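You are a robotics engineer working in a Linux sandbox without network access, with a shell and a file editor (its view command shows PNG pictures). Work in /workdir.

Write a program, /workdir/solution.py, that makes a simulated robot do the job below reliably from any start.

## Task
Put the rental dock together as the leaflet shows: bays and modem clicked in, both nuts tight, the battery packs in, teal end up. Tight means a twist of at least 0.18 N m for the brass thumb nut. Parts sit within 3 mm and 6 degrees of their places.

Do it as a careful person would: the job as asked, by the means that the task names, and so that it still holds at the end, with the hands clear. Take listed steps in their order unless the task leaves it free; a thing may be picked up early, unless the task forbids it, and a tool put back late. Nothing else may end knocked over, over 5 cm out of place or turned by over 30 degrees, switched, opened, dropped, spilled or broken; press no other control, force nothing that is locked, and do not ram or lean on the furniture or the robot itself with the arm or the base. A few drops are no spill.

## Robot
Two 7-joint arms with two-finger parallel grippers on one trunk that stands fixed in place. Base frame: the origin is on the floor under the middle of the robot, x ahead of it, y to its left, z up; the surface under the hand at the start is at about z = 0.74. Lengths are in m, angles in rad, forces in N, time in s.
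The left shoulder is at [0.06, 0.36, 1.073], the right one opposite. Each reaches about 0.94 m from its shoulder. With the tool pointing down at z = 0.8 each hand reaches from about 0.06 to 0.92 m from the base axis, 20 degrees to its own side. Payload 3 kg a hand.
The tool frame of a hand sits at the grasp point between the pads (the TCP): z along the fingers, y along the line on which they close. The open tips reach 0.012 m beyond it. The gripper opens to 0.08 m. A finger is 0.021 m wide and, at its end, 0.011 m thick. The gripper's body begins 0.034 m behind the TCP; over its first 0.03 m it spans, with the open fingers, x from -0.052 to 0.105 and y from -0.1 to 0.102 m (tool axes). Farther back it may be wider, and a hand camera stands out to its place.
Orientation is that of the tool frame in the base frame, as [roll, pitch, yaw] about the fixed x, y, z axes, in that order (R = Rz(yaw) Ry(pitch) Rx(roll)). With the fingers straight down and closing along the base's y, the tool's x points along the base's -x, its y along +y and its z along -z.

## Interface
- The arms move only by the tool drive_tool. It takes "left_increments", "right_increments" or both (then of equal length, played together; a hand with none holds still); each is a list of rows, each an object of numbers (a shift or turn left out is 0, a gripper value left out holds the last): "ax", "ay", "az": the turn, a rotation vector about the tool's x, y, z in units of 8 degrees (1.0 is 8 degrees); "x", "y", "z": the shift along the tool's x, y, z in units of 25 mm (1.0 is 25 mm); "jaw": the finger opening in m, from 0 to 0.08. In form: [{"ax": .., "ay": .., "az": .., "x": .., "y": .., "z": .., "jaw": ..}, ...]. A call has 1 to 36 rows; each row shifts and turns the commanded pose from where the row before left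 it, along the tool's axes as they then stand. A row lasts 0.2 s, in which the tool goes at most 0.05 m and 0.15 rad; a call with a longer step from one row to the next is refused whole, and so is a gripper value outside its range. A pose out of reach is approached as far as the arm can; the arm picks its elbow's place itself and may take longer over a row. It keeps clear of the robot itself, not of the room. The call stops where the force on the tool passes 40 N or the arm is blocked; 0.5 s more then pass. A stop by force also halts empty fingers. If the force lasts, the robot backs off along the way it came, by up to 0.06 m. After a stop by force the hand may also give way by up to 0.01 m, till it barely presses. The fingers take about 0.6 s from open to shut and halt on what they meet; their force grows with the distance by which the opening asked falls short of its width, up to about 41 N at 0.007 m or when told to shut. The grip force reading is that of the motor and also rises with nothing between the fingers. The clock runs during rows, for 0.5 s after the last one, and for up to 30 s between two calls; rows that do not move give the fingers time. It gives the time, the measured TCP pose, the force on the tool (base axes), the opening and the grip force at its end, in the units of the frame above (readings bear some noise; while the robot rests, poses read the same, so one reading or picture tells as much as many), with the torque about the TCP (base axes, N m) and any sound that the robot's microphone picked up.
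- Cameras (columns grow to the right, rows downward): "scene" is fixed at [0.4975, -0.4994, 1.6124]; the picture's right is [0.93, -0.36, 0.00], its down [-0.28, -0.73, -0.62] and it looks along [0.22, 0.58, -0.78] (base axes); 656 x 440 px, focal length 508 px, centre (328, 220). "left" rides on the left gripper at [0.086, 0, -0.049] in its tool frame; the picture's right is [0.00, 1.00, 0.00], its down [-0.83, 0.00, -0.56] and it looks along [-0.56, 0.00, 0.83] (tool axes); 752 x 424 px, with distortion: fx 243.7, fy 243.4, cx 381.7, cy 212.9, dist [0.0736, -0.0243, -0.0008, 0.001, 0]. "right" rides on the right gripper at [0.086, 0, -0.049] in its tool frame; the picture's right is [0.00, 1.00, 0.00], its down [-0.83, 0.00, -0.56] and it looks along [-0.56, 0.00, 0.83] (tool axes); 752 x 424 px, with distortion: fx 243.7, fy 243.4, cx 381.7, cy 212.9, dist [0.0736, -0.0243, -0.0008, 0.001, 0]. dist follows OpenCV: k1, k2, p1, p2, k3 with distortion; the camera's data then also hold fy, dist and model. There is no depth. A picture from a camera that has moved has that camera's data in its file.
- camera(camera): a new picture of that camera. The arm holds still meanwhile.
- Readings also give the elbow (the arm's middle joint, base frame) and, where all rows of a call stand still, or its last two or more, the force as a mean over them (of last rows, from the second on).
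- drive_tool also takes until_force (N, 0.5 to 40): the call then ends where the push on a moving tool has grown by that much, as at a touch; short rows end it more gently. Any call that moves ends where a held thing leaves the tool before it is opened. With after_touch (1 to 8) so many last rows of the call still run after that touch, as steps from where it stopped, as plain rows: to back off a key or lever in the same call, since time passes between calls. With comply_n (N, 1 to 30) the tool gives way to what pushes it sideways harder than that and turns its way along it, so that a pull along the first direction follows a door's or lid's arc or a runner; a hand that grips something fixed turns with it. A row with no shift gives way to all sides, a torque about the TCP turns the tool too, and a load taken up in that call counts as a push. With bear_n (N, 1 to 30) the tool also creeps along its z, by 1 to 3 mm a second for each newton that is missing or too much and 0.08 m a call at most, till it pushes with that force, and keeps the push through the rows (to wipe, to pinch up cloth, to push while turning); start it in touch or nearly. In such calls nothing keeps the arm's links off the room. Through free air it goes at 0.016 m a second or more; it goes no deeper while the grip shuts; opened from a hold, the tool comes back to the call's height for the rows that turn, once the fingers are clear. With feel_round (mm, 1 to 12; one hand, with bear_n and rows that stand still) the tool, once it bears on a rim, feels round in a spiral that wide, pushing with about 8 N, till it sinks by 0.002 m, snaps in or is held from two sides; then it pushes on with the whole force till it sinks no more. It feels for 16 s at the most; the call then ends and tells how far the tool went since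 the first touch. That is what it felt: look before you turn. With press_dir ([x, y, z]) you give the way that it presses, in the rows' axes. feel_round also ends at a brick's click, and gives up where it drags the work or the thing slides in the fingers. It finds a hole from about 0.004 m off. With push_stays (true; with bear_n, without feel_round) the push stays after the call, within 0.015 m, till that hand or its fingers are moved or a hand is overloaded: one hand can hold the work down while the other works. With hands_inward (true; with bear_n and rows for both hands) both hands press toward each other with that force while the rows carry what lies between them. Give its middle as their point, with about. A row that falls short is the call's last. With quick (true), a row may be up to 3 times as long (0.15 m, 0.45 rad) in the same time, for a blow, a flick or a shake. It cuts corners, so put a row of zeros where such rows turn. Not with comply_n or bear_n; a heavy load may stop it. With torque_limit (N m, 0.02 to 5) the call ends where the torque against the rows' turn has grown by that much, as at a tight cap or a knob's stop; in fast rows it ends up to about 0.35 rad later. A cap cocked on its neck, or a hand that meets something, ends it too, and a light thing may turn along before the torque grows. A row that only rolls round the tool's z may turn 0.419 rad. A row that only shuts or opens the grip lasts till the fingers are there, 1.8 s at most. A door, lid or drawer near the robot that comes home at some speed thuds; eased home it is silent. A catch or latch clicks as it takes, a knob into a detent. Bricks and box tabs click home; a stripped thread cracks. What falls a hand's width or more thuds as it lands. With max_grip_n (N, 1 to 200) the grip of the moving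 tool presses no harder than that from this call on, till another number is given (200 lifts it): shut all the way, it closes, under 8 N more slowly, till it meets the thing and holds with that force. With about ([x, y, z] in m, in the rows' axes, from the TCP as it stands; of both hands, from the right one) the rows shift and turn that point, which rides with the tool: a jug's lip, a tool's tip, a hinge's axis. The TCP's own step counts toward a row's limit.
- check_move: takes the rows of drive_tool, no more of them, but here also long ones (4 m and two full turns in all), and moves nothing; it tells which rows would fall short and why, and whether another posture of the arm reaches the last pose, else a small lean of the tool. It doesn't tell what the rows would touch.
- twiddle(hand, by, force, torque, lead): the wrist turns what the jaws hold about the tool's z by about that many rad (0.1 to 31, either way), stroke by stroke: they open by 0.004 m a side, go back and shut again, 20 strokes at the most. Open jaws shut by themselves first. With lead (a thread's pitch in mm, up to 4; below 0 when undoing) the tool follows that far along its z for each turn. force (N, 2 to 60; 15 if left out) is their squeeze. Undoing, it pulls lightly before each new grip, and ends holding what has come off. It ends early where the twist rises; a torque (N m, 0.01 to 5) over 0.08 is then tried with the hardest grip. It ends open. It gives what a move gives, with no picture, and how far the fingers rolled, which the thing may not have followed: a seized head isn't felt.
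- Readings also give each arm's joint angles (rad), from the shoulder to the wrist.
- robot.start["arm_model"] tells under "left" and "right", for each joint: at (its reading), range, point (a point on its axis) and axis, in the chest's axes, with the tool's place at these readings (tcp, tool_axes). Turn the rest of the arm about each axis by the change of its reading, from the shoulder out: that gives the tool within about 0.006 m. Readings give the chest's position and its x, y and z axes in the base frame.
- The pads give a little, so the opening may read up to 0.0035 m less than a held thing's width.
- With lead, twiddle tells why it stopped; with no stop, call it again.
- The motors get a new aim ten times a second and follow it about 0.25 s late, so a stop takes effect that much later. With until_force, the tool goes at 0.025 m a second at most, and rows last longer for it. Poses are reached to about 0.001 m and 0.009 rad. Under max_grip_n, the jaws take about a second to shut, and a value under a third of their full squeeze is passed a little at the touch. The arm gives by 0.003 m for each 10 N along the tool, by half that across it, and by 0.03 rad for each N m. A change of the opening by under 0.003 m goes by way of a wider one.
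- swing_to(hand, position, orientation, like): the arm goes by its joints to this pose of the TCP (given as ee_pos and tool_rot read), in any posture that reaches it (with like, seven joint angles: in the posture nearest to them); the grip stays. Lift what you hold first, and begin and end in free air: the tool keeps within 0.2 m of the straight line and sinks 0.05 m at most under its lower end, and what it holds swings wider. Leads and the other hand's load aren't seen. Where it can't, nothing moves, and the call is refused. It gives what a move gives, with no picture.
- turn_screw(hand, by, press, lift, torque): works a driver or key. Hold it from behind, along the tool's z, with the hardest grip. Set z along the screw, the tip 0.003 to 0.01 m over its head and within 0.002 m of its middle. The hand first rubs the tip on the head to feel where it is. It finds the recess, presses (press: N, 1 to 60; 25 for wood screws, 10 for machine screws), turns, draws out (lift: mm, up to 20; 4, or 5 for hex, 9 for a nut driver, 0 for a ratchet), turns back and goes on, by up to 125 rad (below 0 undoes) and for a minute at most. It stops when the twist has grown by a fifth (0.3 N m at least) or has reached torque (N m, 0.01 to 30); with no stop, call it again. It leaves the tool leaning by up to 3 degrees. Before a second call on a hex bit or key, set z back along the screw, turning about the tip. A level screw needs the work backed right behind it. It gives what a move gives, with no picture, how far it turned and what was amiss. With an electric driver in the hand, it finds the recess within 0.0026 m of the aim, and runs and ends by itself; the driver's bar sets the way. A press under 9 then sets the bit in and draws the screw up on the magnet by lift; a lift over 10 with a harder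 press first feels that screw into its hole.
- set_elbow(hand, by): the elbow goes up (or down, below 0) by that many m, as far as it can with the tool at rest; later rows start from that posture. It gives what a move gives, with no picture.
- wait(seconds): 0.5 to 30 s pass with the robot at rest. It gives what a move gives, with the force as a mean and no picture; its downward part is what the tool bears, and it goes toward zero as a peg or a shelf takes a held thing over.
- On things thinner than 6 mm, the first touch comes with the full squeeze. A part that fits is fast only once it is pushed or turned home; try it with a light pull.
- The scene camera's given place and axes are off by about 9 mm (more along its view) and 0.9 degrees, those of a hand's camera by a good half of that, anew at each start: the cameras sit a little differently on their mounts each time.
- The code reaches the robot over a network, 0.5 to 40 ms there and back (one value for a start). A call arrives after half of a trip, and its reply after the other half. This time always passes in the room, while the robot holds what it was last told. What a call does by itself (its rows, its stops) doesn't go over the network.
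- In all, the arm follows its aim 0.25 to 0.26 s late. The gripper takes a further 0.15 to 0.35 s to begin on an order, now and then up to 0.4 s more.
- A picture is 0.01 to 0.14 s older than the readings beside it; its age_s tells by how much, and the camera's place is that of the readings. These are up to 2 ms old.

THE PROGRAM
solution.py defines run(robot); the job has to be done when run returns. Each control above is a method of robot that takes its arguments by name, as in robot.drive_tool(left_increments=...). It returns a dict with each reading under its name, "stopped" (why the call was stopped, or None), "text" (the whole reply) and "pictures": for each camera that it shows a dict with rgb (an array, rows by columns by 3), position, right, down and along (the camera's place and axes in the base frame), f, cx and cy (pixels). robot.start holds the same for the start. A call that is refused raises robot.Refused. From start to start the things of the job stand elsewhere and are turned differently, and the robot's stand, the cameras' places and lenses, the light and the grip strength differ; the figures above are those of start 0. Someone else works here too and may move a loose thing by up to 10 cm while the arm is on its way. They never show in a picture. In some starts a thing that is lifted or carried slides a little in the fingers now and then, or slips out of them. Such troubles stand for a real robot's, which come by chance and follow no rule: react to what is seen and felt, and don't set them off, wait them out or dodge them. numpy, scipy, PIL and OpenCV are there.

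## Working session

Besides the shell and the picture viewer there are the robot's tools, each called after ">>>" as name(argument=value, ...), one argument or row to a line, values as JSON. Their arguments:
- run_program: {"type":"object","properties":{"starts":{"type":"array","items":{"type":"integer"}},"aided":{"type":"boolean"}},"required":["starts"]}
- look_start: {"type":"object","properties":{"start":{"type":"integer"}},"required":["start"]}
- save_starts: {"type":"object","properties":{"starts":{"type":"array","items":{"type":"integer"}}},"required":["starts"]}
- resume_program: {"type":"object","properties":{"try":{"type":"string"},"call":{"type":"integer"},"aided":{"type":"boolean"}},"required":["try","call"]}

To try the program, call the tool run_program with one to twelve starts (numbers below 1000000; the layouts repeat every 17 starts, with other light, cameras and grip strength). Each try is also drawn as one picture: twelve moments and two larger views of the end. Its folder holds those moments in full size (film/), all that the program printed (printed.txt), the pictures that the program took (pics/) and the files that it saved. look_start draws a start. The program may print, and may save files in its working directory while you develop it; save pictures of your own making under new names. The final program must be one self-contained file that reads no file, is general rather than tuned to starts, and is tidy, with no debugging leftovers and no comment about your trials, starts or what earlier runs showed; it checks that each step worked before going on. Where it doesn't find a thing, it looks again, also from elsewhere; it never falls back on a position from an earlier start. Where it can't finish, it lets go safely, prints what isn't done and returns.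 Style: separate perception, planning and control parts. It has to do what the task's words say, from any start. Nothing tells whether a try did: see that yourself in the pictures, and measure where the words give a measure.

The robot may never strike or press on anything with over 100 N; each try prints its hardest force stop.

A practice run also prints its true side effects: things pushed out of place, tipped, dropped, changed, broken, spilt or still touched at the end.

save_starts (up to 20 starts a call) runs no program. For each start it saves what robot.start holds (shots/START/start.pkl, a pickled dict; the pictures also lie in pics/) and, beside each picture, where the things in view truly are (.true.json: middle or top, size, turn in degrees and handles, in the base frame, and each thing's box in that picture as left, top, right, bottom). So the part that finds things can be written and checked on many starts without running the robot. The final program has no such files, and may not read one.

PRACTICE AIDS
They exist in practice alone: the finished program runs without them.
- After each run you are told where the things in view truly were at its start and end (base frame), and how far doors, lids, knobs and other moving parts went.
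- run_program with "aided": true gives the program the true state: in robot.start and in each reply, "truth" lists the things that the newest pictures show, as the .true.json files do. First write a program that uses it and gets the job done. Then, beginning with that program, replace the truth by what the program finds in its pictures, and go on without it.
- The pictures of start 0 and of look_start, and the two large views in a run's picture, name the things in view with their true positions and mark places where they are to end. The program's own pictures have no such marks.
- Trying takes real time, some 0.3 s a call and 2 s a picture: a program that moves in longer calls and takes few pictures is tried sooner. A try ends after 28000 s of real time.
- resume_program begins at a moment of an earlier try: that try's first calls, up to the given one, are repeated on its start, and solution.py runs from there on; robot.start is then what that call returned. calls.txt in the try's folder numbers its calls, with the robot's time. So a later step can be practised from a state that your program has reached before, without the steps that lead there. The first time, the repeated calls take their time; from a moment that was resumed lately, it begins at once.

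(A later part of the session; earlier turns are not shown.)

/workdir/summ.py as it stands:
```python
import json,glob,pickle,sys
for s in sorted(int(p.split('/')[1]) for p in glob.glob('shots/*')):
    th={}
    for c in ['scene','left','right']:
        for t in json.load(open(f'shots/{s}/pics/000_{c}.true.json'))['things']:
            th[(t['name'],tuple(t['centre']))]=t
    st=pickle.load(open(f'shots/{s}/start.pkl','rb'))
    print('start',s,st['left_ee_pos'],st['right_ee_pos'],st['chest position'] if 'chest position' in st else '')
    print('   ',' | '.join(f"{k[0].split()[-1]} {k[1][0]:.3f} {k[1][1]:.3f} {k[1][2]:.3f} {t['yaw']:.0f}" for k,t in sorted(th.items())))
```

```bash
cd /workdir && cat dev/lib.py dev/sheet.py dev/t6.py dev/base.py; python summ.py
```

```text
import glob,pickle,sys,time,os
for f in sorted(glob.glob('/workdir/src/[0-4]*.py')): exec(compile(open(f).read(),f,'exec'))
sys.path.insert(0,'/workdir/dev')
from sheet import sheet,STARTS,log
np.set_printoptions(suppress=True,linewidth=200,precision=2)
def toolpose(r,h):
    T=shift(r[h+'_ee_pos']); T[:3,:3]=Rotation.from_euler('xyz',r[h+'_tool_rot']).as_matrix(); return T
def mkview(e,cams):
    h=e[1]; v=View(e[2]['pictures'][h],cams[h],[Thing(finger_shape(e[3][h+'_width']),toolpose(e[3],h))]); v.hand=h; v.name=e[0]; v.truth=e[2].get('truth'); v.tool=toolpose(e[3],h); return v
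def vec(T): return np.r_[T[:3,3]*1e3,np.degrees(Rotation.from_matrix(T[:3,:3]).as_rotvec())]
def overlay(v,things,others=(),sc=2,crop=None,match=True):
    im=cv2.resize((255*(np.clip(v.rgb,0,255)/255)**0.8).astype(np.uint8)[...,::-1],None,fx=sc,fy=sc,interpolation=cv2.INTER_CUBIC)
    allp=[]
    for t in things:
        l=outline(t,v,[o for o in list(things)+list(others) if o is not t]); o,f=find_edges(v,l,2); allp+=list(l.pixels)
        for p,ok in zip(l.pixels,f&(abs(o)<1)): cv2.circle(im,tuple(int(x) for x in np.round(((p+0.5)*sc-0.5)*4)),5,(0,255,0) if ok else (0,0,255),-1,cv2.LINE_AA,2)
    if crop:
        if not allp: allp=[v.project(things[0].middle)]
        c=(np.min(allp,0)+np.max(allp,0))/2*sc; im=cv2.getRectSubPix(im,crop,(round(c[0])+.5,round(c[1])+.5))
    return im[::-1,::-1]
def tru(T,name): return [t for t in T if name in t['name']]
from scipy.spatial import cKDTree
def edge_points(shape,pose,eye):
    edges=shape.edges
    to_eye = unit(apply(inverse(pose), eye) - edges.point)
    corner = edges.first + edges.second
    a,b = dot(edges.first, to_eye) > 0, dot(edges.second, to_eye) > 0
    across = unit(np.cross(edges.along, to_eye)); across[dot(across, corner) < 0] *= -1
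    return apply(pose, edges.point + edges.radius[:, None] * np.where((a&b)[:,None], unit(corner), across))
def measure(mk,P,groups,free,pspread=(1,1,1,1,1,1),vsig=None,iters=5,reach=2,sig=1.0,verbose=True):
    """groups: list of (thing, views, others). per-group pose, optional per-view pose, shared shape params"""
    P=dict(P); P0=dict(P); keys=list(free); K=len(keys)
    for it in range(iters):
        S=mk(P); Sd=[mk({**P,k:P[k]+1e-4}) for k in keys]; sg=[1]*K
        for i,k in enumerate(keys):
            if len(Sd[i].edges.point)!=len(S.edges.point): Sd[i]=mk({**P,k:P[k]-1e-4}); sg[i]=-1
        H=np.eye(K)/sig**2; g=-np.array([P[k]-P0[k] for k in keys])/sig**2; back=[]; allr=[]
        for thing,views,others in groups:
            thing.shape=S; n=6+(6*len(views) if vsig is not None else 0); A=[];B=[];r=[]
            for j,v in enumerate(views):
                l=outline(thing,v,others); o,f=find_edges(v,l,reach)
                if not f.any(): continue
                pts,px,nn,o=l.points[f],l.pixels[f],l.normals[f],o[f]; eye=v.pose[:3,3]
                E=edge_points(S,thing.pose,eye); idx=cKDTree(E).query(pts)[1]
                G=np.stack([dot(v.project(pts+1e-5*a)-px,nn)/1e-5 for a in (X,Y,Z)],-1)
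                A.append(np.stack([dot(G,edge_points(s,thing.pose,eye)[idx]-E[idx])/1e-4*q for s,q in zip(Sd,sg)],-1) if K else np.zeros((len(o),0)))
                b=np.zeros((len(o),n)); b[:,:3]=G*1e-3; b[:,3:6]=np.cross(pts-thing.middle,G)*np.pi/180
                if vsig is not None:
                    R=v.pose[:3,:3]; b[:,6+6*j:9+6*j]=-G@R*1e-3; b[:,9+6*j:12+6*j]=-np.cross(pts-eye,G)@R*np.pi/180
                B.append(b); r.append(o)
            if not r: back.append(None); continue
            A=np.vstack(A);B=np.vstack(B);r=np.concatenate(r); w=1/(1+(r/(0.45*reach))**2)**2; allr.append(r)
            pri=np.r_[np.array(pspread,float)**-2,np.tile(np.array(vsig,float)**-2,len(views)) if vsig is not None else []]
            x0=np.r_[np.zeros(6),np.concatenate([getattr(v,'dev',np.zeros(6)) for v in views]) if vsig is not None else []]
            C=np.linalg.inv(B.T@(B*w[:,None])+np.diag(pri)); AB=A.T@(B*w[:,None]); gb=B.T@(w*r)-pri*x0
            H+=A.T@(A*w[:,None])-AB@C@AB.T; g+=A.T@(w*r)-AB@C@gb; back.append((C,AB,gb))
        d=np.linalg.solve(H,g) if K else np.zeros(0)
        for k,x in zip(keys,d): P[k]+=x
        sc=np.array([1e-3]*3+[np.pi/180]*3)
        for (thing,views,others),bk in zip(groups,back):
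            if bk is None: continue
            C,AB,gb=bk; x=C@(gb-AB.T@d); m=shift(thing.middle)
            thing.pose=m@nudge(x[:6]*sc)@inverse(m)@thing.pose
            if vsig is not None:
                for j,v in enumerate(views):
                    v.dev=getattr(v,'dev',np.zeros(6))+x[6+6*j:12+6*j]; v.reported=v.reported@nudge(x[6+6*j:12+6*j]*sc)
        r=np.concatenate(allr)
        if verbose: print(it,len(r),'median',np.median(abs(r)).round(3),'<1px',(abs(r)<1).mean().round(3))
    if verbose: print({k:round(float(P[k]),2) for k in keys})
    for g_ in groups: g_[0].shape=mk(P)
    return P
def dataset(starts=STARTS,run='020'):
    M=pickle.load(open('/workdir/tmp/mounts.pkl','rb')); D={}
    for s in starts:
        L=log(s,run); cams={h:Camera() for h in ('left','right')}
        for h in cams: cams[h].mount=M[s][h]
        V=[mkview(e,cams) for e in L[1:] if e[1]!='scene']
        T=L[0][2]['truth']; c=tru(T,'case')[0]['centre']
        D[s]=dict(V=V,cams=cams,T=T,true=shift([c[0],c[1],0.748]),L=L)
    return D
def bundle(mk,P,groups,free,pspread=(1,1,1,1,1,1),vsig=(.2,.2,.2,.03,.03,.03),isig=(3,3,3,3,.02),iters=5,reach=2,sig=1.0,verbose=True):
    """like measure but with per camera mount + intrinsics"""
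    P=dict(P); P0=dict(P); keys=list(free); K=len(keys); sc=np.array([1e-3]*3+[np.pi/180]*3)
    for it in range(iters):
        S=mk(P); Sd=[mk({**P,k:P[k]+1e-4}) for k in keys]; sg=[1]*K
        for i,k in enumerate(keys):
            if len(Sd[i].edges.point)!=len(S.edges.point): Sd[i]=mk({**P,k:P[k]-1e-4}); sg[i]=-1
        H=np.eye(K)/sig**2; g=-np.array([P[k]-P0[k] for k in keys])/sig**2; back=[]; allr=[]
        for thing,views,others in groups:
            cams=list(dict.fromkeys(v.camera for v in views))
            thing.shape=S; n=6+6*len(views)+11*len(cams); A=[];B=[];r=[]; c0=6+6*len(views)
            for j,v in enumerate(views):
                l=outline(thing,v,others); o,f=find_edges(v,l,reach)
                if not f.any(): continue
                pts,px,nn,o=l.points[f],l.pixels[f],l.normals[f],o[f]; eye=v.pose[:3,3]
                E=edge_points(S,thing.pose,eye); idx=cKDTree(E).query(pts)[1]
                G=np.stack([dot(v.project(pts+1e-5*a)-px,nn)/1e-5 for a in (X,Y,Z)],-1)
                A.append(np.stack([dot(G,edge_points(s,thing.pose,eye)[idx]-E[idx])/1e-4*q for s,q in zip(Sd,sg)],-1) if K else np.zeros((len(o),0)))
                b=np.zeros((len(o),n)); b[:,:3]=G*1e-3; b[:,3:6]=np.cross(pts-thing.middle,G)*np.pi/180
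                R=v.pose[:3,:3]; b[:,6+6*j:9+6*j]=-G@R*1e-3; b[:,9+6*j:12+6*j]=-np.cross(pts-eye,G)@R*np.pi/180
                k=c0+11*cams.index(v.camera); b[:,k:k+6]=b[:,6+6*j:12+6*j]
                u=(px-v.centre)/v.focal
                b[:,k+6]=dot(u,nn); b[:,k+7]=u[:,1]*nn[:,1]*0.01; b[:,k+8:k+10]=nn; b[:,k+10]=dot(u,nn)*dot(u,u)*v.focal[0]
                B.append(b); r.append(o)
            A=np.vstack(A);B=np.vstack(B);r=np.concatenate(r); w=1/(1+(r/(0.45*reach))**2)**2; allr.append(r)
            pri=np.r_[np.array(pspread,float)**-2,np.tile(np.array(vsig,float)**-2,len(views)),np.tile(np.r_[[10]*3,[1]*3,isig]**-2.,len(cams))]
            x0=np.r_[np.zeros(6),np.concatenate([getattr(v,'dev',np.zeros(6)) for v in views]),np.concatenate([np.r_[np.zeros(6),getattr(c,'dev',np.zeros(5))] for c in cams])]
            C=np.linalg.inv(B.T@(B*w[:,None])+np.diag(pri)); AB=A.T@(B*w[:,None]); gb=B.T@(w*r)-pri*x0
            H+=A.T@(A*w[:,None])-AB@C@AB.T; g+=A.T@(w*r)-AB@C@gb; back.append((C,AB,gb,cams,c0))
        d=np.linalg.solve(H,g) if K else np.zeros(0)
        for k,x in zip(keys,d): P[k]+=x
        for (thing,views,others),bk in zip(groups,back):
            C,AB,gb,cams,c0=bk; x=C@(gb-AB.T@d); m=shift(thing.middle)
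            thing.pose=m@nudge(x[:6]*sc)@inverse(m)@thing.pose
            for j,v in enumerate(views):
                v.dev=getattr(v,'dev',np.zeros(6))+x[6+6*j:12+6*j]; v.reported=v.reported@nudge(x[6+6*j:12+6*j]*sc)
                y=x[c0+11*cams.index(v.camera):][6:11]; v.focal=v.focal+y[0]+[0,0.01*y[1]]; v.centre=v.centre+y[2:4]; v.distortion=v.distortion+[y[4],0,0,0,0]
            for j,c in enumerate(cams):
                y=x[c0+11*j:][:11]; c.mount=c.mount@nudge(y[:6]*sc); c.dev=getattr(c,'dev',np.zeros(5))+y[6:]
        r=np.concatenate(allr)
        if verbose and it in(0,iters-1): print(it,len(r),'median',np.median(abs(r)).round(3),'<1px',(abs(r)<1).mean().round(3))
    if verbose: print({k:round(float(P[k]),2) for k in keys})
    for g_ in groups: g_[0].shape=mk(P)
    return P
def truth_things(d,S):
    out={}
    off=d.get('off',np.zeros(3))
    for t in d['T']:
        k=[k for k in ('case','cover','bay','plug','nut','sign','pack') if k in t['name']]
        if not k: continue
        k={'plug':'modem'}.get(k[0],k[0]); sh=S[k]
        c=np.array(t['centre'],float); 
        th=Thing(sh,shift([c[0],c[1],t['foot_top_z'][0]]+off)@turn(Z*np.radians(t['yaw']+90))); th.tilt=t['tilt']
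        out.setdefault(k,[]).append(th)
    out['board']=[Thing(S['board'],d['true']@shift(off))]
    return out
def shapes(): return {k:globals()[k.upper()] for k in ('case','cover','bay','modem','nut','sign','pack','board')}
def scenes(D,S):
    for d in D.values():
        case=Thing(S['case'],d['true'].copy()); refine(case,d['V'],[],np.array([.002,.002,.002,1e-4,1e-4,.01]),(2,2))
        d['off']=(case.pose-d['true'])[:3,3]*[1,1,0]; d['th']=truth_things(d,S); d['all']=sum(d['th'].values(),[])
def near(d,t,dist=0.33): return [v for v in d['V'] if np.linalg.norm(v.pose[:3,3]-t.middle)<dist and v.contains(v.project(t.middle),10)]
import pickle,cv2,numpy as np,sys
def sheet(ims,cols,sc,out='tmp/a.png',labels=None):
    o=[]
    for i,im in enumerate(ims):
        im=cv2.resize(np.ascontiguousarray(im),None,fx=sc,fy=sc,interpolation=cv2.INTER_AREA if sc<1 else cv2.INTER_CUBIC)
        if labels: cv2.putText(im,str(labels[i]),(5,15),0,0.5,(0,255,255),1)
        o.append(im)
    H=max(i.shape[0] for i in o);W=max(i.shape[1] for i in o)
    o=[cv2.copyMakeBorder(i,0,H-i.shape[0],0,W-i.shape[1],0) for i in o]
    while len(o)%cols: o.append(o[0]*0)
    cv2.imwrite(out,np.vstack([np.hstack(o[i:i+cols]) for i in range(0,len(o),cols)]))
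STARTS=[0,2,4,5,8,11,18,20,23,26,27,29]
def log(s,run='020'): return pickle.load(open(f'runs/{run}_start{s}/log.pkl','rb'))
exec(open('dev/lib.py').read())
D=dataset([int(a) for a in sys.argv[1:]]); S=shapes(); scenes(D,S)
for s,d in D.items():
    V=[d['V'][i] for i in (0,1,2,3,5,7,8,9,11,15)]; known=[d['th']['board'][0]]; area=BOARD_AREA+d['true'][:2,3]+[[-.03],[.03]]; print('start',s)
    for part,n in KIT.items():
        line=''
        for i in range(n+1):
            t0=time.time(); r=search(part,V,known,area,[0.748])
            if r is None: line+=' | none'; break
            t=min(d['th'][part.name],key=lambda t:np.linalg.norm(t.middle-r.thing.middle))
            e=(r.thing.middle-t.middle)*1e3; dy=np.degrees(wrap(heading(r.thing.pose)-heading(t.pose),np.pi if part.half_turn else 2*np.pi))*(not part.round)
            line+=' | %s%.2f %.2f (%.1f %.1f %.1f) y%.1f t%.1f/%d %.0fs'%('X ' if i==n else '',r.silhouette,r.share,*e,dy,np.degrees(tilt(r.thing.pose)),t.tilt,time.time()-t0)
            if i<n: known.append(r.thing)
        print(' ',part.name,line)
import numpy as np, cv2, pickle, json, time
from scipy.spatial.transform import Rotation as Rot
np.set_printoptions(suppress=True, linewidth=200)

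def down(yaw=0.0, lean=0.0, lean_dir=0.0):
    R = Rot.from_euler('z', yaw).as_matrix() @ np.diag([-1., 1., -1.])
    ax = np.array([np.sin(lean_dir), -np.cos(lean_dir), 0])
    return Rot.from_rotvec(ax*lean).as_matrix() @ R

class Bot:
    def __init__(s, robot):
        s.r = robot; s.last = robot.start; s.log=[]
        s.cmd={h:s.pose(h) for h in ('left','right')}
    def pose(s, h):
        return np.array(s.last[h+'_ee_pos']), Rot.from_euler('xyz', s.last[h+'_tool_rot']).as_matrix()
    def sync(s,h): s.cmd[h]=s.pose(h)
    def rows(s, h, p, R, step=0.04, astep=0.12, jaw=None):
        p0, R0 = s.pose(h)
        if R is None: R = R0
        rv = Rot.from_matrix(R0.T@R).as_rotvec()
        n = int(max(1, np.ceil(np.linalg.norm(p-p0)/step), np.ceil(np.linalg.norm(rv)/astep)))
        rows=[]
        for i in range(n):
            Ri = R0@Rot.from_rotvec(rv*i/n).as_matrix()
            d = Ri.T@(p-p0)/n/0.025
            a = rv/n/np.radians(8)
            row=dict(x=d[0],y=d[1],z=d[2],ax=a[0],ay=a[1],az=a[2])
            if jaw is not None: row['jaw']=jaw
            rows.append({k:float(v) for k,v in row.items()})
        s.cmd[h]=(p,R)
        return rows
    def drive(s, h, rows, **kw):
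        s.last = s.r.drive_tool(**{h+'_increments':rows}, **kw)
        if s.last['stopped'] or 'bear_n' in kw or 'comply_n' in kw: s.sync(h)
        return s.last
    def show(s,h,tag=''):
        p,R=s.pose(h)
        extra=[l for l in s.last['text'].split('\n') if not l.startswith(('left','right','chest','clock','stops so','stopped in'))]
        print(tag,h,np.round(p,4),s.last[h+'_tool_rot'],(s.last['stopped'] or '').split(';')[0][:110],'F',s.last[h+'_wrist_force'],'T',s.last[h+'_ft_torque'],'w',s.last[h+'_width'],s.last[h+'_grasp_force'],'t',s.last['clock'],extra)
    def move(s, h, p, R=None, step=0.04, astep=0.12, jaw=None, **kw):
        p=np.array(p,float)
        if R is None: R=s.cmd[h][1]
        rows=s.rows(h,p,R,step,astep,jaw)
        for i in range(0,len(rows),36):
            s.drive(h, rows[i:i+36], **kw)
            if s.last['stopped']: break
        p1,R1=s.pose(h)
        extra=[l for l in s.last['text'].split('\n') if not l.startswith(('left','right','chest','clock','stops so','stopped in'))]
        if kw.pop('q',0)==0 and (s.last['stopped'] and 'until_force' not in kw) or extra or np.linalg.norm(s.last[h+'_wrist_force'])>2.5: print('move',h,np.round(p,4),'err',np.round((p1-p)*1e3,1),np.round(np.degrees(Rot.from_matrix(R1@R.T).as_rotvec()),2),(s.last['stopped'] or '').split(';')[0][:110],'F',s.last[h+'_wrist_force'],'w',s.last[h+'_width'],'t',s.last['clock'],extra or '')
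        return s.last
    def jaw(s,h,w,**kw):
        s.drive(h,[dict(jaw=w)],**kw)
        s.show(h,'jaw %.4f'%w)
    def pic(s, cam, name=None):
        rep = s.r.camera(camera=cam)
        s.log.append((name,cam,rep,{k:v for k,v in s.last.items() if k not in('pictures','truth')}))
        return rep
    def save(s,name='log.pkl'):
        pickle.dump(s.log,open(name,'wb'))
CAM=np.array([0.086,0,-0.049]); AL=np.array([-0.56,0,0.828])
def view(target,dist,yaw,tilt,roll=0):
    # camera axis tilt from vertical (forward +), at yaw
    R=down(yaw,tilt-0.595,yaw)
    R=Rot.from_rotvec(np.array([np.cos(yaw),np.sin(yaw),0])*roll).as_matrix()@R
    c=np.array(target)-R@AL*dist
    return c-R@CAM,R
def fine(b,h,p,R=None,n=3,tol=0.0005,**kw):
    p=np.array(p,float)
    if R is None: R=b.cmd[h][1]
    b.move(h,p,R,**kw)
    for i in range(n):
        p1,R1=b.pose(h)
        e=p-p1
        if np.linalg.norm(e[:2])<tol: break
        if b.last['stopped']: break
        b.move(h,p,R)
def truth(rep,name): return [t for t in rep['truth'] if name in t['name']]
def wrap(a,per=np.pi): return (a+per/2)%per-per/2
UP=np.array([0,0,1.])
def press(b,h,f,d=0.03,tag='',step=0.001):
    b.move(h,b.pose(h)[0]-[0,0,d],step=step,until_force=f); b.show(h,'PRESS '+tag)
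def tr(b,h,*names):
    r=b.pic(h); print([(t['name'][-6:],t['centre'],t['yaw'],t['tilt']) for n in names for t in truth(r,n)]); return r
start 0 [0.55, 0.3074, 1.0268] [0.5428, -0.1167, 1.0996] [0.0001, -0.0001, 1.0731]
    nut 0.752 0.389 0.756 79 | nut 0.880 0.210 0.756 -152 | bay 0.594 0.430 0.773 150 | bay 0.607 0.225 0.773 -66 | bay 0.794 0.343 0.773 -175 | cover 0.820 0.060 0.771 -90 | plug 0.556 -0.028 0.763 30 | sign 0.815 -0.200 0.803 -90 | board 0.735 0.060 0.758 -90 | case 0.650 0.060 0.783 -90 | pack 0.625 -0.230 0.808 -90 | pack 0.625 -0.175 0.808 -90 | pack 0.625 -0.120 0.808 -90
start 1 [0.5368, 0.2591, 1.035] [0.6201, -0.2993, 1.0108] [-0.0002, 0.0001, 1.0729]
    nut 0.714 0.112 0.756 164 | nut 0.851 0.150 0.756 -14 | bay 0.600 0.323 0.773 -59 | bay 0.789 0.298 0.773 -119 | bay 0.865 0.219 0.773 -5 | cover 0.800 -0.126 0.771 92 | plug 0.818 0.246 0.763 159 | sign 0.815 -0.300 0.803 -90 | board 0.735 -0.040 0.758 -90 | case 0.650 -0.040 0.783 -90 | pack 0.625 -0.330 0.808 -90 | pack 0.625 -0.275 0.808 -90 | pack 0.625 -0.220 0.808 -90
start 2 [0.597, 0.2031, 1.0133] [0.6244, -0.3035, 1.0095] [-0.0001, -0.0, 1.0729]
    nut 0.705 0.313 0.752 -5 | nut 0.772 0.058 0.756 165 | bay 0.651 0.261 0.773 -172 | bay 0.765 0.274 0.773 -152 | bay 0.897 0.122 0.773 13 | cover 0.884 -0.180 0.770 101 | plug 0.594 0.040 0.763 161 | sign 0.865 -0.350 0.803 -90 | board 0.785 -0.090 0.758 -90 | case 0.700 -0.090 0.783 -90 | pack 0.675 -0.380 0.808 -90 | pack 0.675 -0.325 0.808 -90 | pack 0.675 -0.270 0.808 -90
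start 3 [0.583, 0.2123, 1.0394] [0.4875, -0.1787, 1.0482] [-0.0001, -0.0001, 1.0729]
    nut 0.531 0.136 0.756 82 | nut 0.609 0.334 0.756 -17 | bay 0.545 0.022 0.773 177 | bay 0.777 0.254 0.773 66 | bay 0.882 0.176 0.773 -37 | cover 0.820 -0.040 0.771 -90 | plug 0.697 0.339 0.763 -131 | sign 0.815 -0.300 0.803 -90 | board 0.735 -0.040 0.758 -90 | case 0.650 -0.040 0.783 -90 | pack 0.625 -0.330 0.808 -90 | pack 0.625 -0.275 0.808 -90 | pack 0.625 -0.220 0.808 -90
start 4 [0.5412, 0.2083, 1.0494] [0.5507, -0.2448, 1.0527] [-0.0002, 0.0001, 1.0732]
    nut 0.539 0.068 0.756 -51 | nut 0.632 0.111 0.756 -159 | bay 0.556 0.140 0.773 -46 | bay 0.703 0.276 0.773 38 | bay 0.800 0.205 0.773 141 | cover 0.849 0.022 0.769 -102 | plug 0.638 0.258 0.763 6 | sign 0.815 -0.350 0.803 -90 | board 0.735 -0.090 0.758 -90 | case 0.650 -0.090 0.783 -90 | pack 0.625 -0.380 0.808 -90 | pack 0.625 -0.325 0.808 -90 | pack 0.625 -0.270 0.808 -90
start 5 [0.5387, 0.2153, 1.0221] [0.5789, -0.2894, 0.9973] [-0.0, -0.0, 1.0727]
    nut 0.751 0.294 0.756 -41 | nut 0.824 0.316 0.756 -53 | bay 0.615 0.165 0.773 19 | bay 0.635 0.328 0.773 129 | bay 0.904 0.171 0.773 -118 | cover 0.870 -0.040 0.771 -90 | plug 0.713 0.124 0.763 -56 | sign 0.865 -0.300 0.803 -90 | board 0.785 -0.040 0.758 -90 | case 0.700 -0.040 0.783 -90 | pack 0.675 -0.330 0.808 -90 | pack 0.675 -0.275 0.808 -90 | pack 0.675 -0.220 0.808 -90
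start 6 [0.5353, 0.2169, 1.0911] [0.5567, -0.2731, 1.0418] [0.0001, -0.0002, 1.0729]
    nut 0.655 0.296 0.756 -129 | nut 0.853 0.157 0.756 165 | bay 0.552 0.299 0.773 -104 | bay 0.646 0.127 0.773 -126 | bay 0.798 0.242 0.773 110 | cover 0.836 -0.021 0.771 112 | plug 0.582 0.217 0.763 84 | sign 0.815 -0.300 0.803 -90 | board 0.735 -0.040 0.758 -90 | case 0.650 -0.040 0.783 -90 | pack 0.625 -0.330 0.808 -90 | pack 0.625 -0.275 0.808 -90 | pack 0.625 -0.220 0.808 -90
start 7 [0.5212, 0.3341, 1.0334] [0.6194, -0.2133, 1.0036] [-0.0, 0.0001, 1.0729]
    nut 0.652 0.419 0.756 107 | nut 0.744 0.289 0.756 6 | bay 0.615 0.252 0.773 5 | bay 0.773 0.364 0.773 -145 | bay 0.860 0.297 0.773 143 | cover 0.820 0.060 0.771 -90 | plug 0.838 0.219 0.763 -98 | sign 0.815 -0.200 0.803 -90 | board 0.735 0.060 0.758 -90 | case 0.650 0.060 0.783 -90 | pack 0.625 -0.230 0.808 -90 | pack 0.625 -0.175 0.808 -90 | pack 0.625 -0.120 0.808 -90
start 8 [0.6006, 0.1317, 1.0478] [0.5376, -0.3441, 1.0663] [-0.0001, 0.0001, 1.073]
    nut 0.550 0.146 0.756 157 | nut 0.583 0.208 0.756 131 | bay 0.558 0.087 0.773 100 | bay 0.623 0.155 0.773 -93 | bay 0.658 0.229 0.773 -157 | cover 0.846 -0.153 0.771 -104 | plug 0.532 -0.066 0.763 157 | sign 0.815 -0.400 0.803 -90 | board 0.735 -0.140 0.758 -90 | case 0.650 -0.140 0.783 -90 | pack 0.625 -0.430 0.808 -90 | pack 0.625 -0.375 0.808 -90 | pack 0.625 -0.320 0.808 -90
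start 9 [0.6264, 0.3011, 1.0676] [0.5417, -0.3053, 1.0249] [0.0002, -0.0, 1.0731]
    nut 0.692 0.266 0.756 -166 | nut 0.755 0.150 0.756 8 | bay 0.527 0.191 0.773 5 | bay 0.542 -0.052 0.773 150 | bay 0.859 0.206 0.773 88 | cover 0.820 -0.040 0.771 -90 | plug 0.576 0.303 0.763 96 | sign 0.815 -0.300 0.803 -90 | board 0.735 -0.040 0.758 -90 | case 0.650 -0.040 0.783 -90 | pack 0.625 -0.330 0.808 -90 | pack 0.625 -0.275 0.808 -90 | pack 0.625 -0.220 0.808 -90
start 10 [0.5696, 0.2892, 1.0437] [0.6617, -0.1281, 1.0832] [-0.0001, -0.0, 1.0732]
    nut 0.529 0.192 0.756 85 | nut 0.900 0.206 0.756 166 | bay 0.568 0.277 0.773 -3 | bay 0.669 0.301 0.773 88 | bay 0.818 0.364 0.773 -161 | cover 0.820 0.060 0.771 -90 | plug 0.607 0.272 0.763 -60 | sign 0.815 -0.200 0.803 -90 | board 0.735 0.060 0.758 -90 | case 0.650 0.060 0.783 -90 | pack 0.625 -0.230 0.808 -90 | pack 0.625 -0.175 0.808 -90 | pack 0.625 -0.120 0.808 -90
start 11 [0.4894, 0.2165, 1.0411] [0.5937, -0.2255, 1.04] [0.0001, -0.0002, 1.073]
    nut 0.530 0.168 0.756 170 | nut 0.684 0.351 0.751 15 | bay 0.664 0.202 0.773 106 | bay 0.737 0.278 0.773 -65 | bay 0.806 0.227 0.773 -170 | cover 0.833 0.007 0.771 81 | plug 0.542 0.226 0.763 -100 | sign 0.815 -0.300 0.803 -90 | board 0.735 -0.040 0.758 -90 | case 0.650 -0.040 0.783 -90 | pack 0.625 -0.330 0.808 -90 | pack 0.625 -0.275 0.808 -90 | pack 0.625 -0.220 0.808 -90
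start 12 [0.5912, 0.253, 1.0718] [0.5554, -0.3221, 1.0991] [-0.0002, 0.0001, 1.0729]
    nut 0.585 0.165 0.756 -33 | nut 0.678 0.219 0.756 69 | bay 0.587 0.069 0.773 -168 | bay 0.669 0.319 0.773 36 | bay 0.833 0.262 0.773 -178 | cover 0.876 -0.026 0.771 71 | plug 0.587 -0.048 0.763 39 | sign 0.865 -0.300 0.803 -90 | case 0.700 -0.040 0.783 -90 | pack 0.675 -0.330 0.808 -90 | pack 0.675 -0.275 0.808 -90 | pack 0.675 -0.220 0.808 -90
start 13 [0.5191, 0.1527, 1.0767] [0.4864, -0.2806, 1.0815] [0.0002, -0.0, 1.0728]
    nut 0.634 0.122 0.756 -73 | nut 0.721 0.223 0.756 134 | bay 0.528 0.246 0.773 9 | bay 0.601 0.292 0.773 144 | bay 0.757 0.317 0.773 42 | cover 0.820 -0.040 0.771 -90 | plug 0.535 -0.004 0.763 -83 | sign 0.815 -0.300 0.803 -90 | board 0.735 -0.040 0.758 -90 | case 0.650 -0.040 0.783 -90 | pack 0.625 -0.330 0.808 -90 | pack 0.625 -0.275 0.808 -90 | pack 0.625 -0.220 0.808 -90
start 14 [0.5759, 0.1952, 1.0954] [0.4779, -0.2178, 1.0385] [-0.0, -0.0, 1.0729]
    nut 0.533 0.209 0.756 147 | nut 0.851 0.234 0.756 54 | bay 0.537 0.140 0.773 -174 | bay 0.644 0.190 0.773 -132 | bay 0.696 0.303 0.773 135 | cover 0.861 -0.029 0.771 -85 | plug 0.756 0.237 0.763 -90 | sign 0.815 -0.300 0.803 -90 | board 0.735 -0.040 0.758 -90 | case 0.650 -0.040 0.783 -90 | pack 0.625 -0.330 0.808 -90 | pack 0.625 -0.275 0.808 -90 | pack 0.625 -0.220 0.808 -90
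start 15 [0.6314, 0.2279, 1.0299] [0.5538, -0.2561, 1.0364] [-0.0002, -0.0001, 1.0731]
    nut 0.534 0.205 0.756 -111 | nut 0.855 0.101 0.756 -83 | bay 0.676 0.274 0.773 -31 | bay 0.772 0.174 0.773 -150 | bay 0.772 0.260 0.773 -67 | cover 0.847 -0.076 0.771 109 | plug 0.577 0.054 0.763 140 | sign 0.815 -0.350 0.803 -90 | board 0.735 -0.090 0.758 -90 | case 0.650 -0.090 0.783 -90 | pack 0.625 -0.380 0.808 -90 | pack 0.625 -0.325 0.808 -90 | pack 0.625 -0.270 0.808 -90
start 16 [0.4763, 0.2158, 0.9979] [0.6286, -0.2521, 1.0016] [0.0002, -0.0001, 1.073]
    nut 0.611 0.311 0.756 -68 | nut 0.660 0.296 0.756 17 | bay 0.542 0.192 0.773 -173 | bay 0.629 0.222 0.773 -78 | bay 0.848 0.208 0.773 169 | cover 0.839 -0.018 0.771 77 | plug 0.552 -0.038 0.763 -123 | sign 0.815 -0.300 0.803 -90 | board 0.735 -0.040 0.758 -90 | case 0.650 -0.040 0.783 -90 | pack 0.625 -0.330 0.808 -90 | pack 0.625 -0.275 0.808 -90 | pack 0.625 -0.220 0.808 -90
```

View /workdir/start0/pics/000_scene.png

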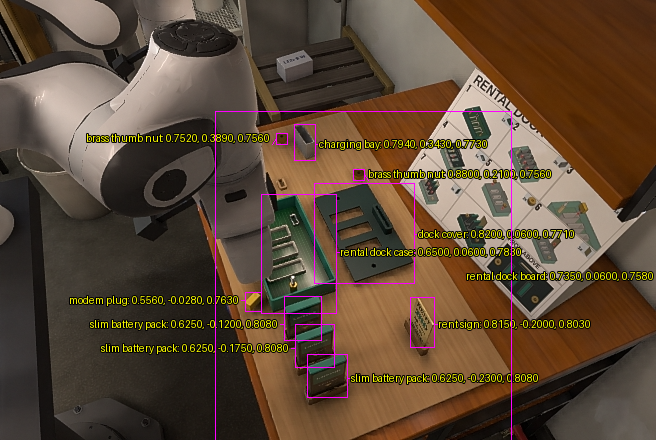

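```bash
cd /workdir && cat dev/e18.py dev/e14.py; ls runs; ls runs/020_start0; cat dev/t1.py
```

```text
def wristdist(h,p,R):
    sh=np.array([0.06,0.36 if h=='left' else -0.36,1.073])
    z=R[:,2]; d=p-0.207*z-sh; a=d@z; e=d-a*z; n=np.linalg.norm(e); e/=n
    return np.hypot(a,n-0.088)
def yawof(R):
    z=R[:,2]; ax=np.cross([0,0,-1.],z); s=np.linalg.norm(ax); rv=ax/max(s,1e-9)*np.arctan2(s,-z[2])
    F=Rot.from_rotvec(-rv).as_matrix()@R
    return np.arctan2(-F[1,0],-F[0,0]),rv
def go(b,h,p,R):
    p0,R0=b.pose(h); sh=np.array([0.06,0.36 if h=='left' else -0.36])
    def un(p,R):
        y,rv=yawof(R); c=np.arctan2(*(p[:2]-sh)[::-1])+(-0.785 if h=='left' else 0.785)
        return c+wrap(y-c,2*np.pi),rv
    (y0,r0),(y1,r1)=un(p0,R0),un(p,R)
    n=int(max(1,np.ceil(np.linalg.norm(p-p0)/0.045),np.ceil((abs(y1-y0)+np.linalg.norm(r1-r0))/0.145)))
    rows=[];pp,RR=p0,R0
    for i in range(1,n+1):
        t=i/n; p1=p0+(p-p0)*t; R1=Rot.from_rotvec(r0+(r1-r0)*t).as_matrix()@down(y0+(y1-y0)*t)
        d=RR.T@(p1-pp)/0.025; a=Rot.from_matrix(RR.T@R1).as_rotvec()/np.radians(8)
        rows.append({k:float(v) for k,v in zip(('x','y','z','ax','ay','az'),np.r_[d,a])}); pp,RR=p1,R1
    for i in range(0,n,36): b.drive(h,rows[i:i+36])
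    if b.last['stopped'] or np.linalg.norm(b.pose(h)[0]-p)>0.004: b.show(h,'PROBLEM')
def look(b,h,target,dist,yaw,tilt,name):
    sh=np.array([0.06,0.36 if h=='left' else -0.36,0])
    to=(sh-target)*[1,1,0]; to/=np.linalg.norm(to)
    for k in np.arange(0,0.2,0.01):
        p,R=view(target+to*k,dist,yaw,tilt)
        if wristdist(h,p,R)<0.70: break
    p[2]=max(p[2],0.925)
    go(b,h,p,R); b.pic(h,name)
def run(robot):
    b=Bot(robot)
    C=np.array(truth(robot.start,'case')[0]['centre']); C[2]=0.78
    b.log.append(('start',None,robot.start,{k:v for k,v in b.last.items() if k not in('pictures','truth')}))
    go(b,'right',np.array([0.38,-0.5,1.08]),down())
    for h,s in (('left',1),('right',-1)):
        go(b,h,np.array([0.66,0.2*s,1.05]),down(0,-0.25)); b.pic(h,'over')
        if h=='left':
            look(b,h,C+[0.03,0.28,0],0.27,0.6,0.45,'zone'); 
        else:
            look(b,h,C+[0.07,-0.25,0.03],0.25,-0.5,0.5,'zone'); 
        for yaw,tilt in ((0.7,0.3),(0,0.75),(-0.9,0.2),(-1.6,0.65),(-2.6,0.45)):
            look(b,h,C+0.03*np.array([np.cos(s*yaw),np.sin(s*yaw),0]),0.23,s*yaw,tilt,'ring')
        look(b,h,C+([0.08,0.30,0] if h=='left' else [0.2,0,0]),0.25,-1.3*s,0.5,'zone')
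        go(b,h,np.array([0.55,0.35*s,1.05]),down(0)); go(b,h,np.array([0.38,0.5*s,1.08]),down())
    b.pic('scene')
    b.save()
def tn(b,h,tag):
    print('##',tag,[(t['name'][-4:],t['centre'],t['yaw'],t['tilt'],t['foot_top_z']) for n in ('nut','case') for t in truth(b.last,n) if t['centre'][0]<0.7],b.last[h+'_ee_pos'],b.last[h+'_tool_rot'],b.last[h+'_wrist_force'],b.last[h+'_ft_torque'],b.last[h+'_width'],b.last['clock'],(b.last['stopped'] or '')[:90],[l for l in b.last['text'].split('\n') if 'heard' in l])
def run(robot):
    b=Bot(robot)
    h='left'
    b.pic(h); tn(b,h,'start'); print(b.last['left_joint angles'])
    u=np.radians(8)
    S=1.2
    lead=1.25e-3*S/(2*np.pi)
    for i in range(45):
        if i==0: rows=[]
        else: rows=[dict(jaw=0.034)]+[dict(az=-S/3/u)]*3+[dict(jaw=0.0)]
        if rows: b.drive(h,rows)
        b.drive(h,[dict(az=S/8/u,z=lead/8/0.025)]*8,torque_limit=0.08); tn(b,h,'stroke %d'%i)
        if b.last['stopped']: break
    for i in range(25):
        b.drive(h,[dict(az=0.04/u)]); tn(b,h,'fine %d'%i)
        if 'heard' in b.last['text']: break
    b.jaw(h,0.04); tn(b,h,'open'); b.pic(h)
002_start1
003_start0
004_start0
005_start0
006_start0
007_start0
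008_start0
009_start0
010_start0
011_start0
012_start0
013_start0
014_start0
015_start0
016_start0
017_start0
018_start0
018_start1
018_start10
018_start11
018_start2
018_start3
018_start4
018_start5
018_start6
018_start7
018_start8
018_start9
019_start3
020_start0
020_start11
020_start18
020_start2
020_start20
020_start23
020_start26
020_start27
020_start29
020_start4
020_start5
020_start8
calls.txt
film
film.png
log.pkl
pics
printed.txt
solution.py
exec(open('dev/lib.py').read())
CASE=mk_case(P_case); BOARD=mk_board(P_board)
out={}
for s in STARTS:
    L=log(s); cams={h:Camera() for h in ('left','right')}
    V=[mkview(e,cams) for e in L[1:-1]]
    c=tru(L[0][2]['truth'],'case')[0]['centre']
    true=shift([c[0],c[1],0.748])
    t0=time.time(); res=[]
    for h in cams:
        case=Thing(CASE,true@nudge([0.006,-0.005,0,0,0,0.02])); board=Thing(BOARD,true)
        W=[v for v in V if v.hand==h]
        cov=refine(case,W,[board],np.array([.02,.02,.01,.0005,.0005,.1]),(14,10,7,5,3,3,2,2,2),cameras=[cams[h]])
        res.append(vec(inverse(true)@case.pose)[[0,1,2,5]])
    m={h:cams[h].mount for h in cams}
    refine(case,V,[board],np.array([.02,.02,.01,.0005,.0005,.1]),(2,2,2),cameras=list(cams.values()))
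    print(s,*res,vec(inverse(true)@case.pose)[[0,1,2,5]],[vec(inverse(m[h])@cams[h].mount).round(2).tolist() for h in cams],np.round(agreement(case,V,[board]),2)[0])
    out[s]={h:cams[h].mount for h in cams}
pickle.dump(out,open('tmp/mounts.pkl','wb'))
```

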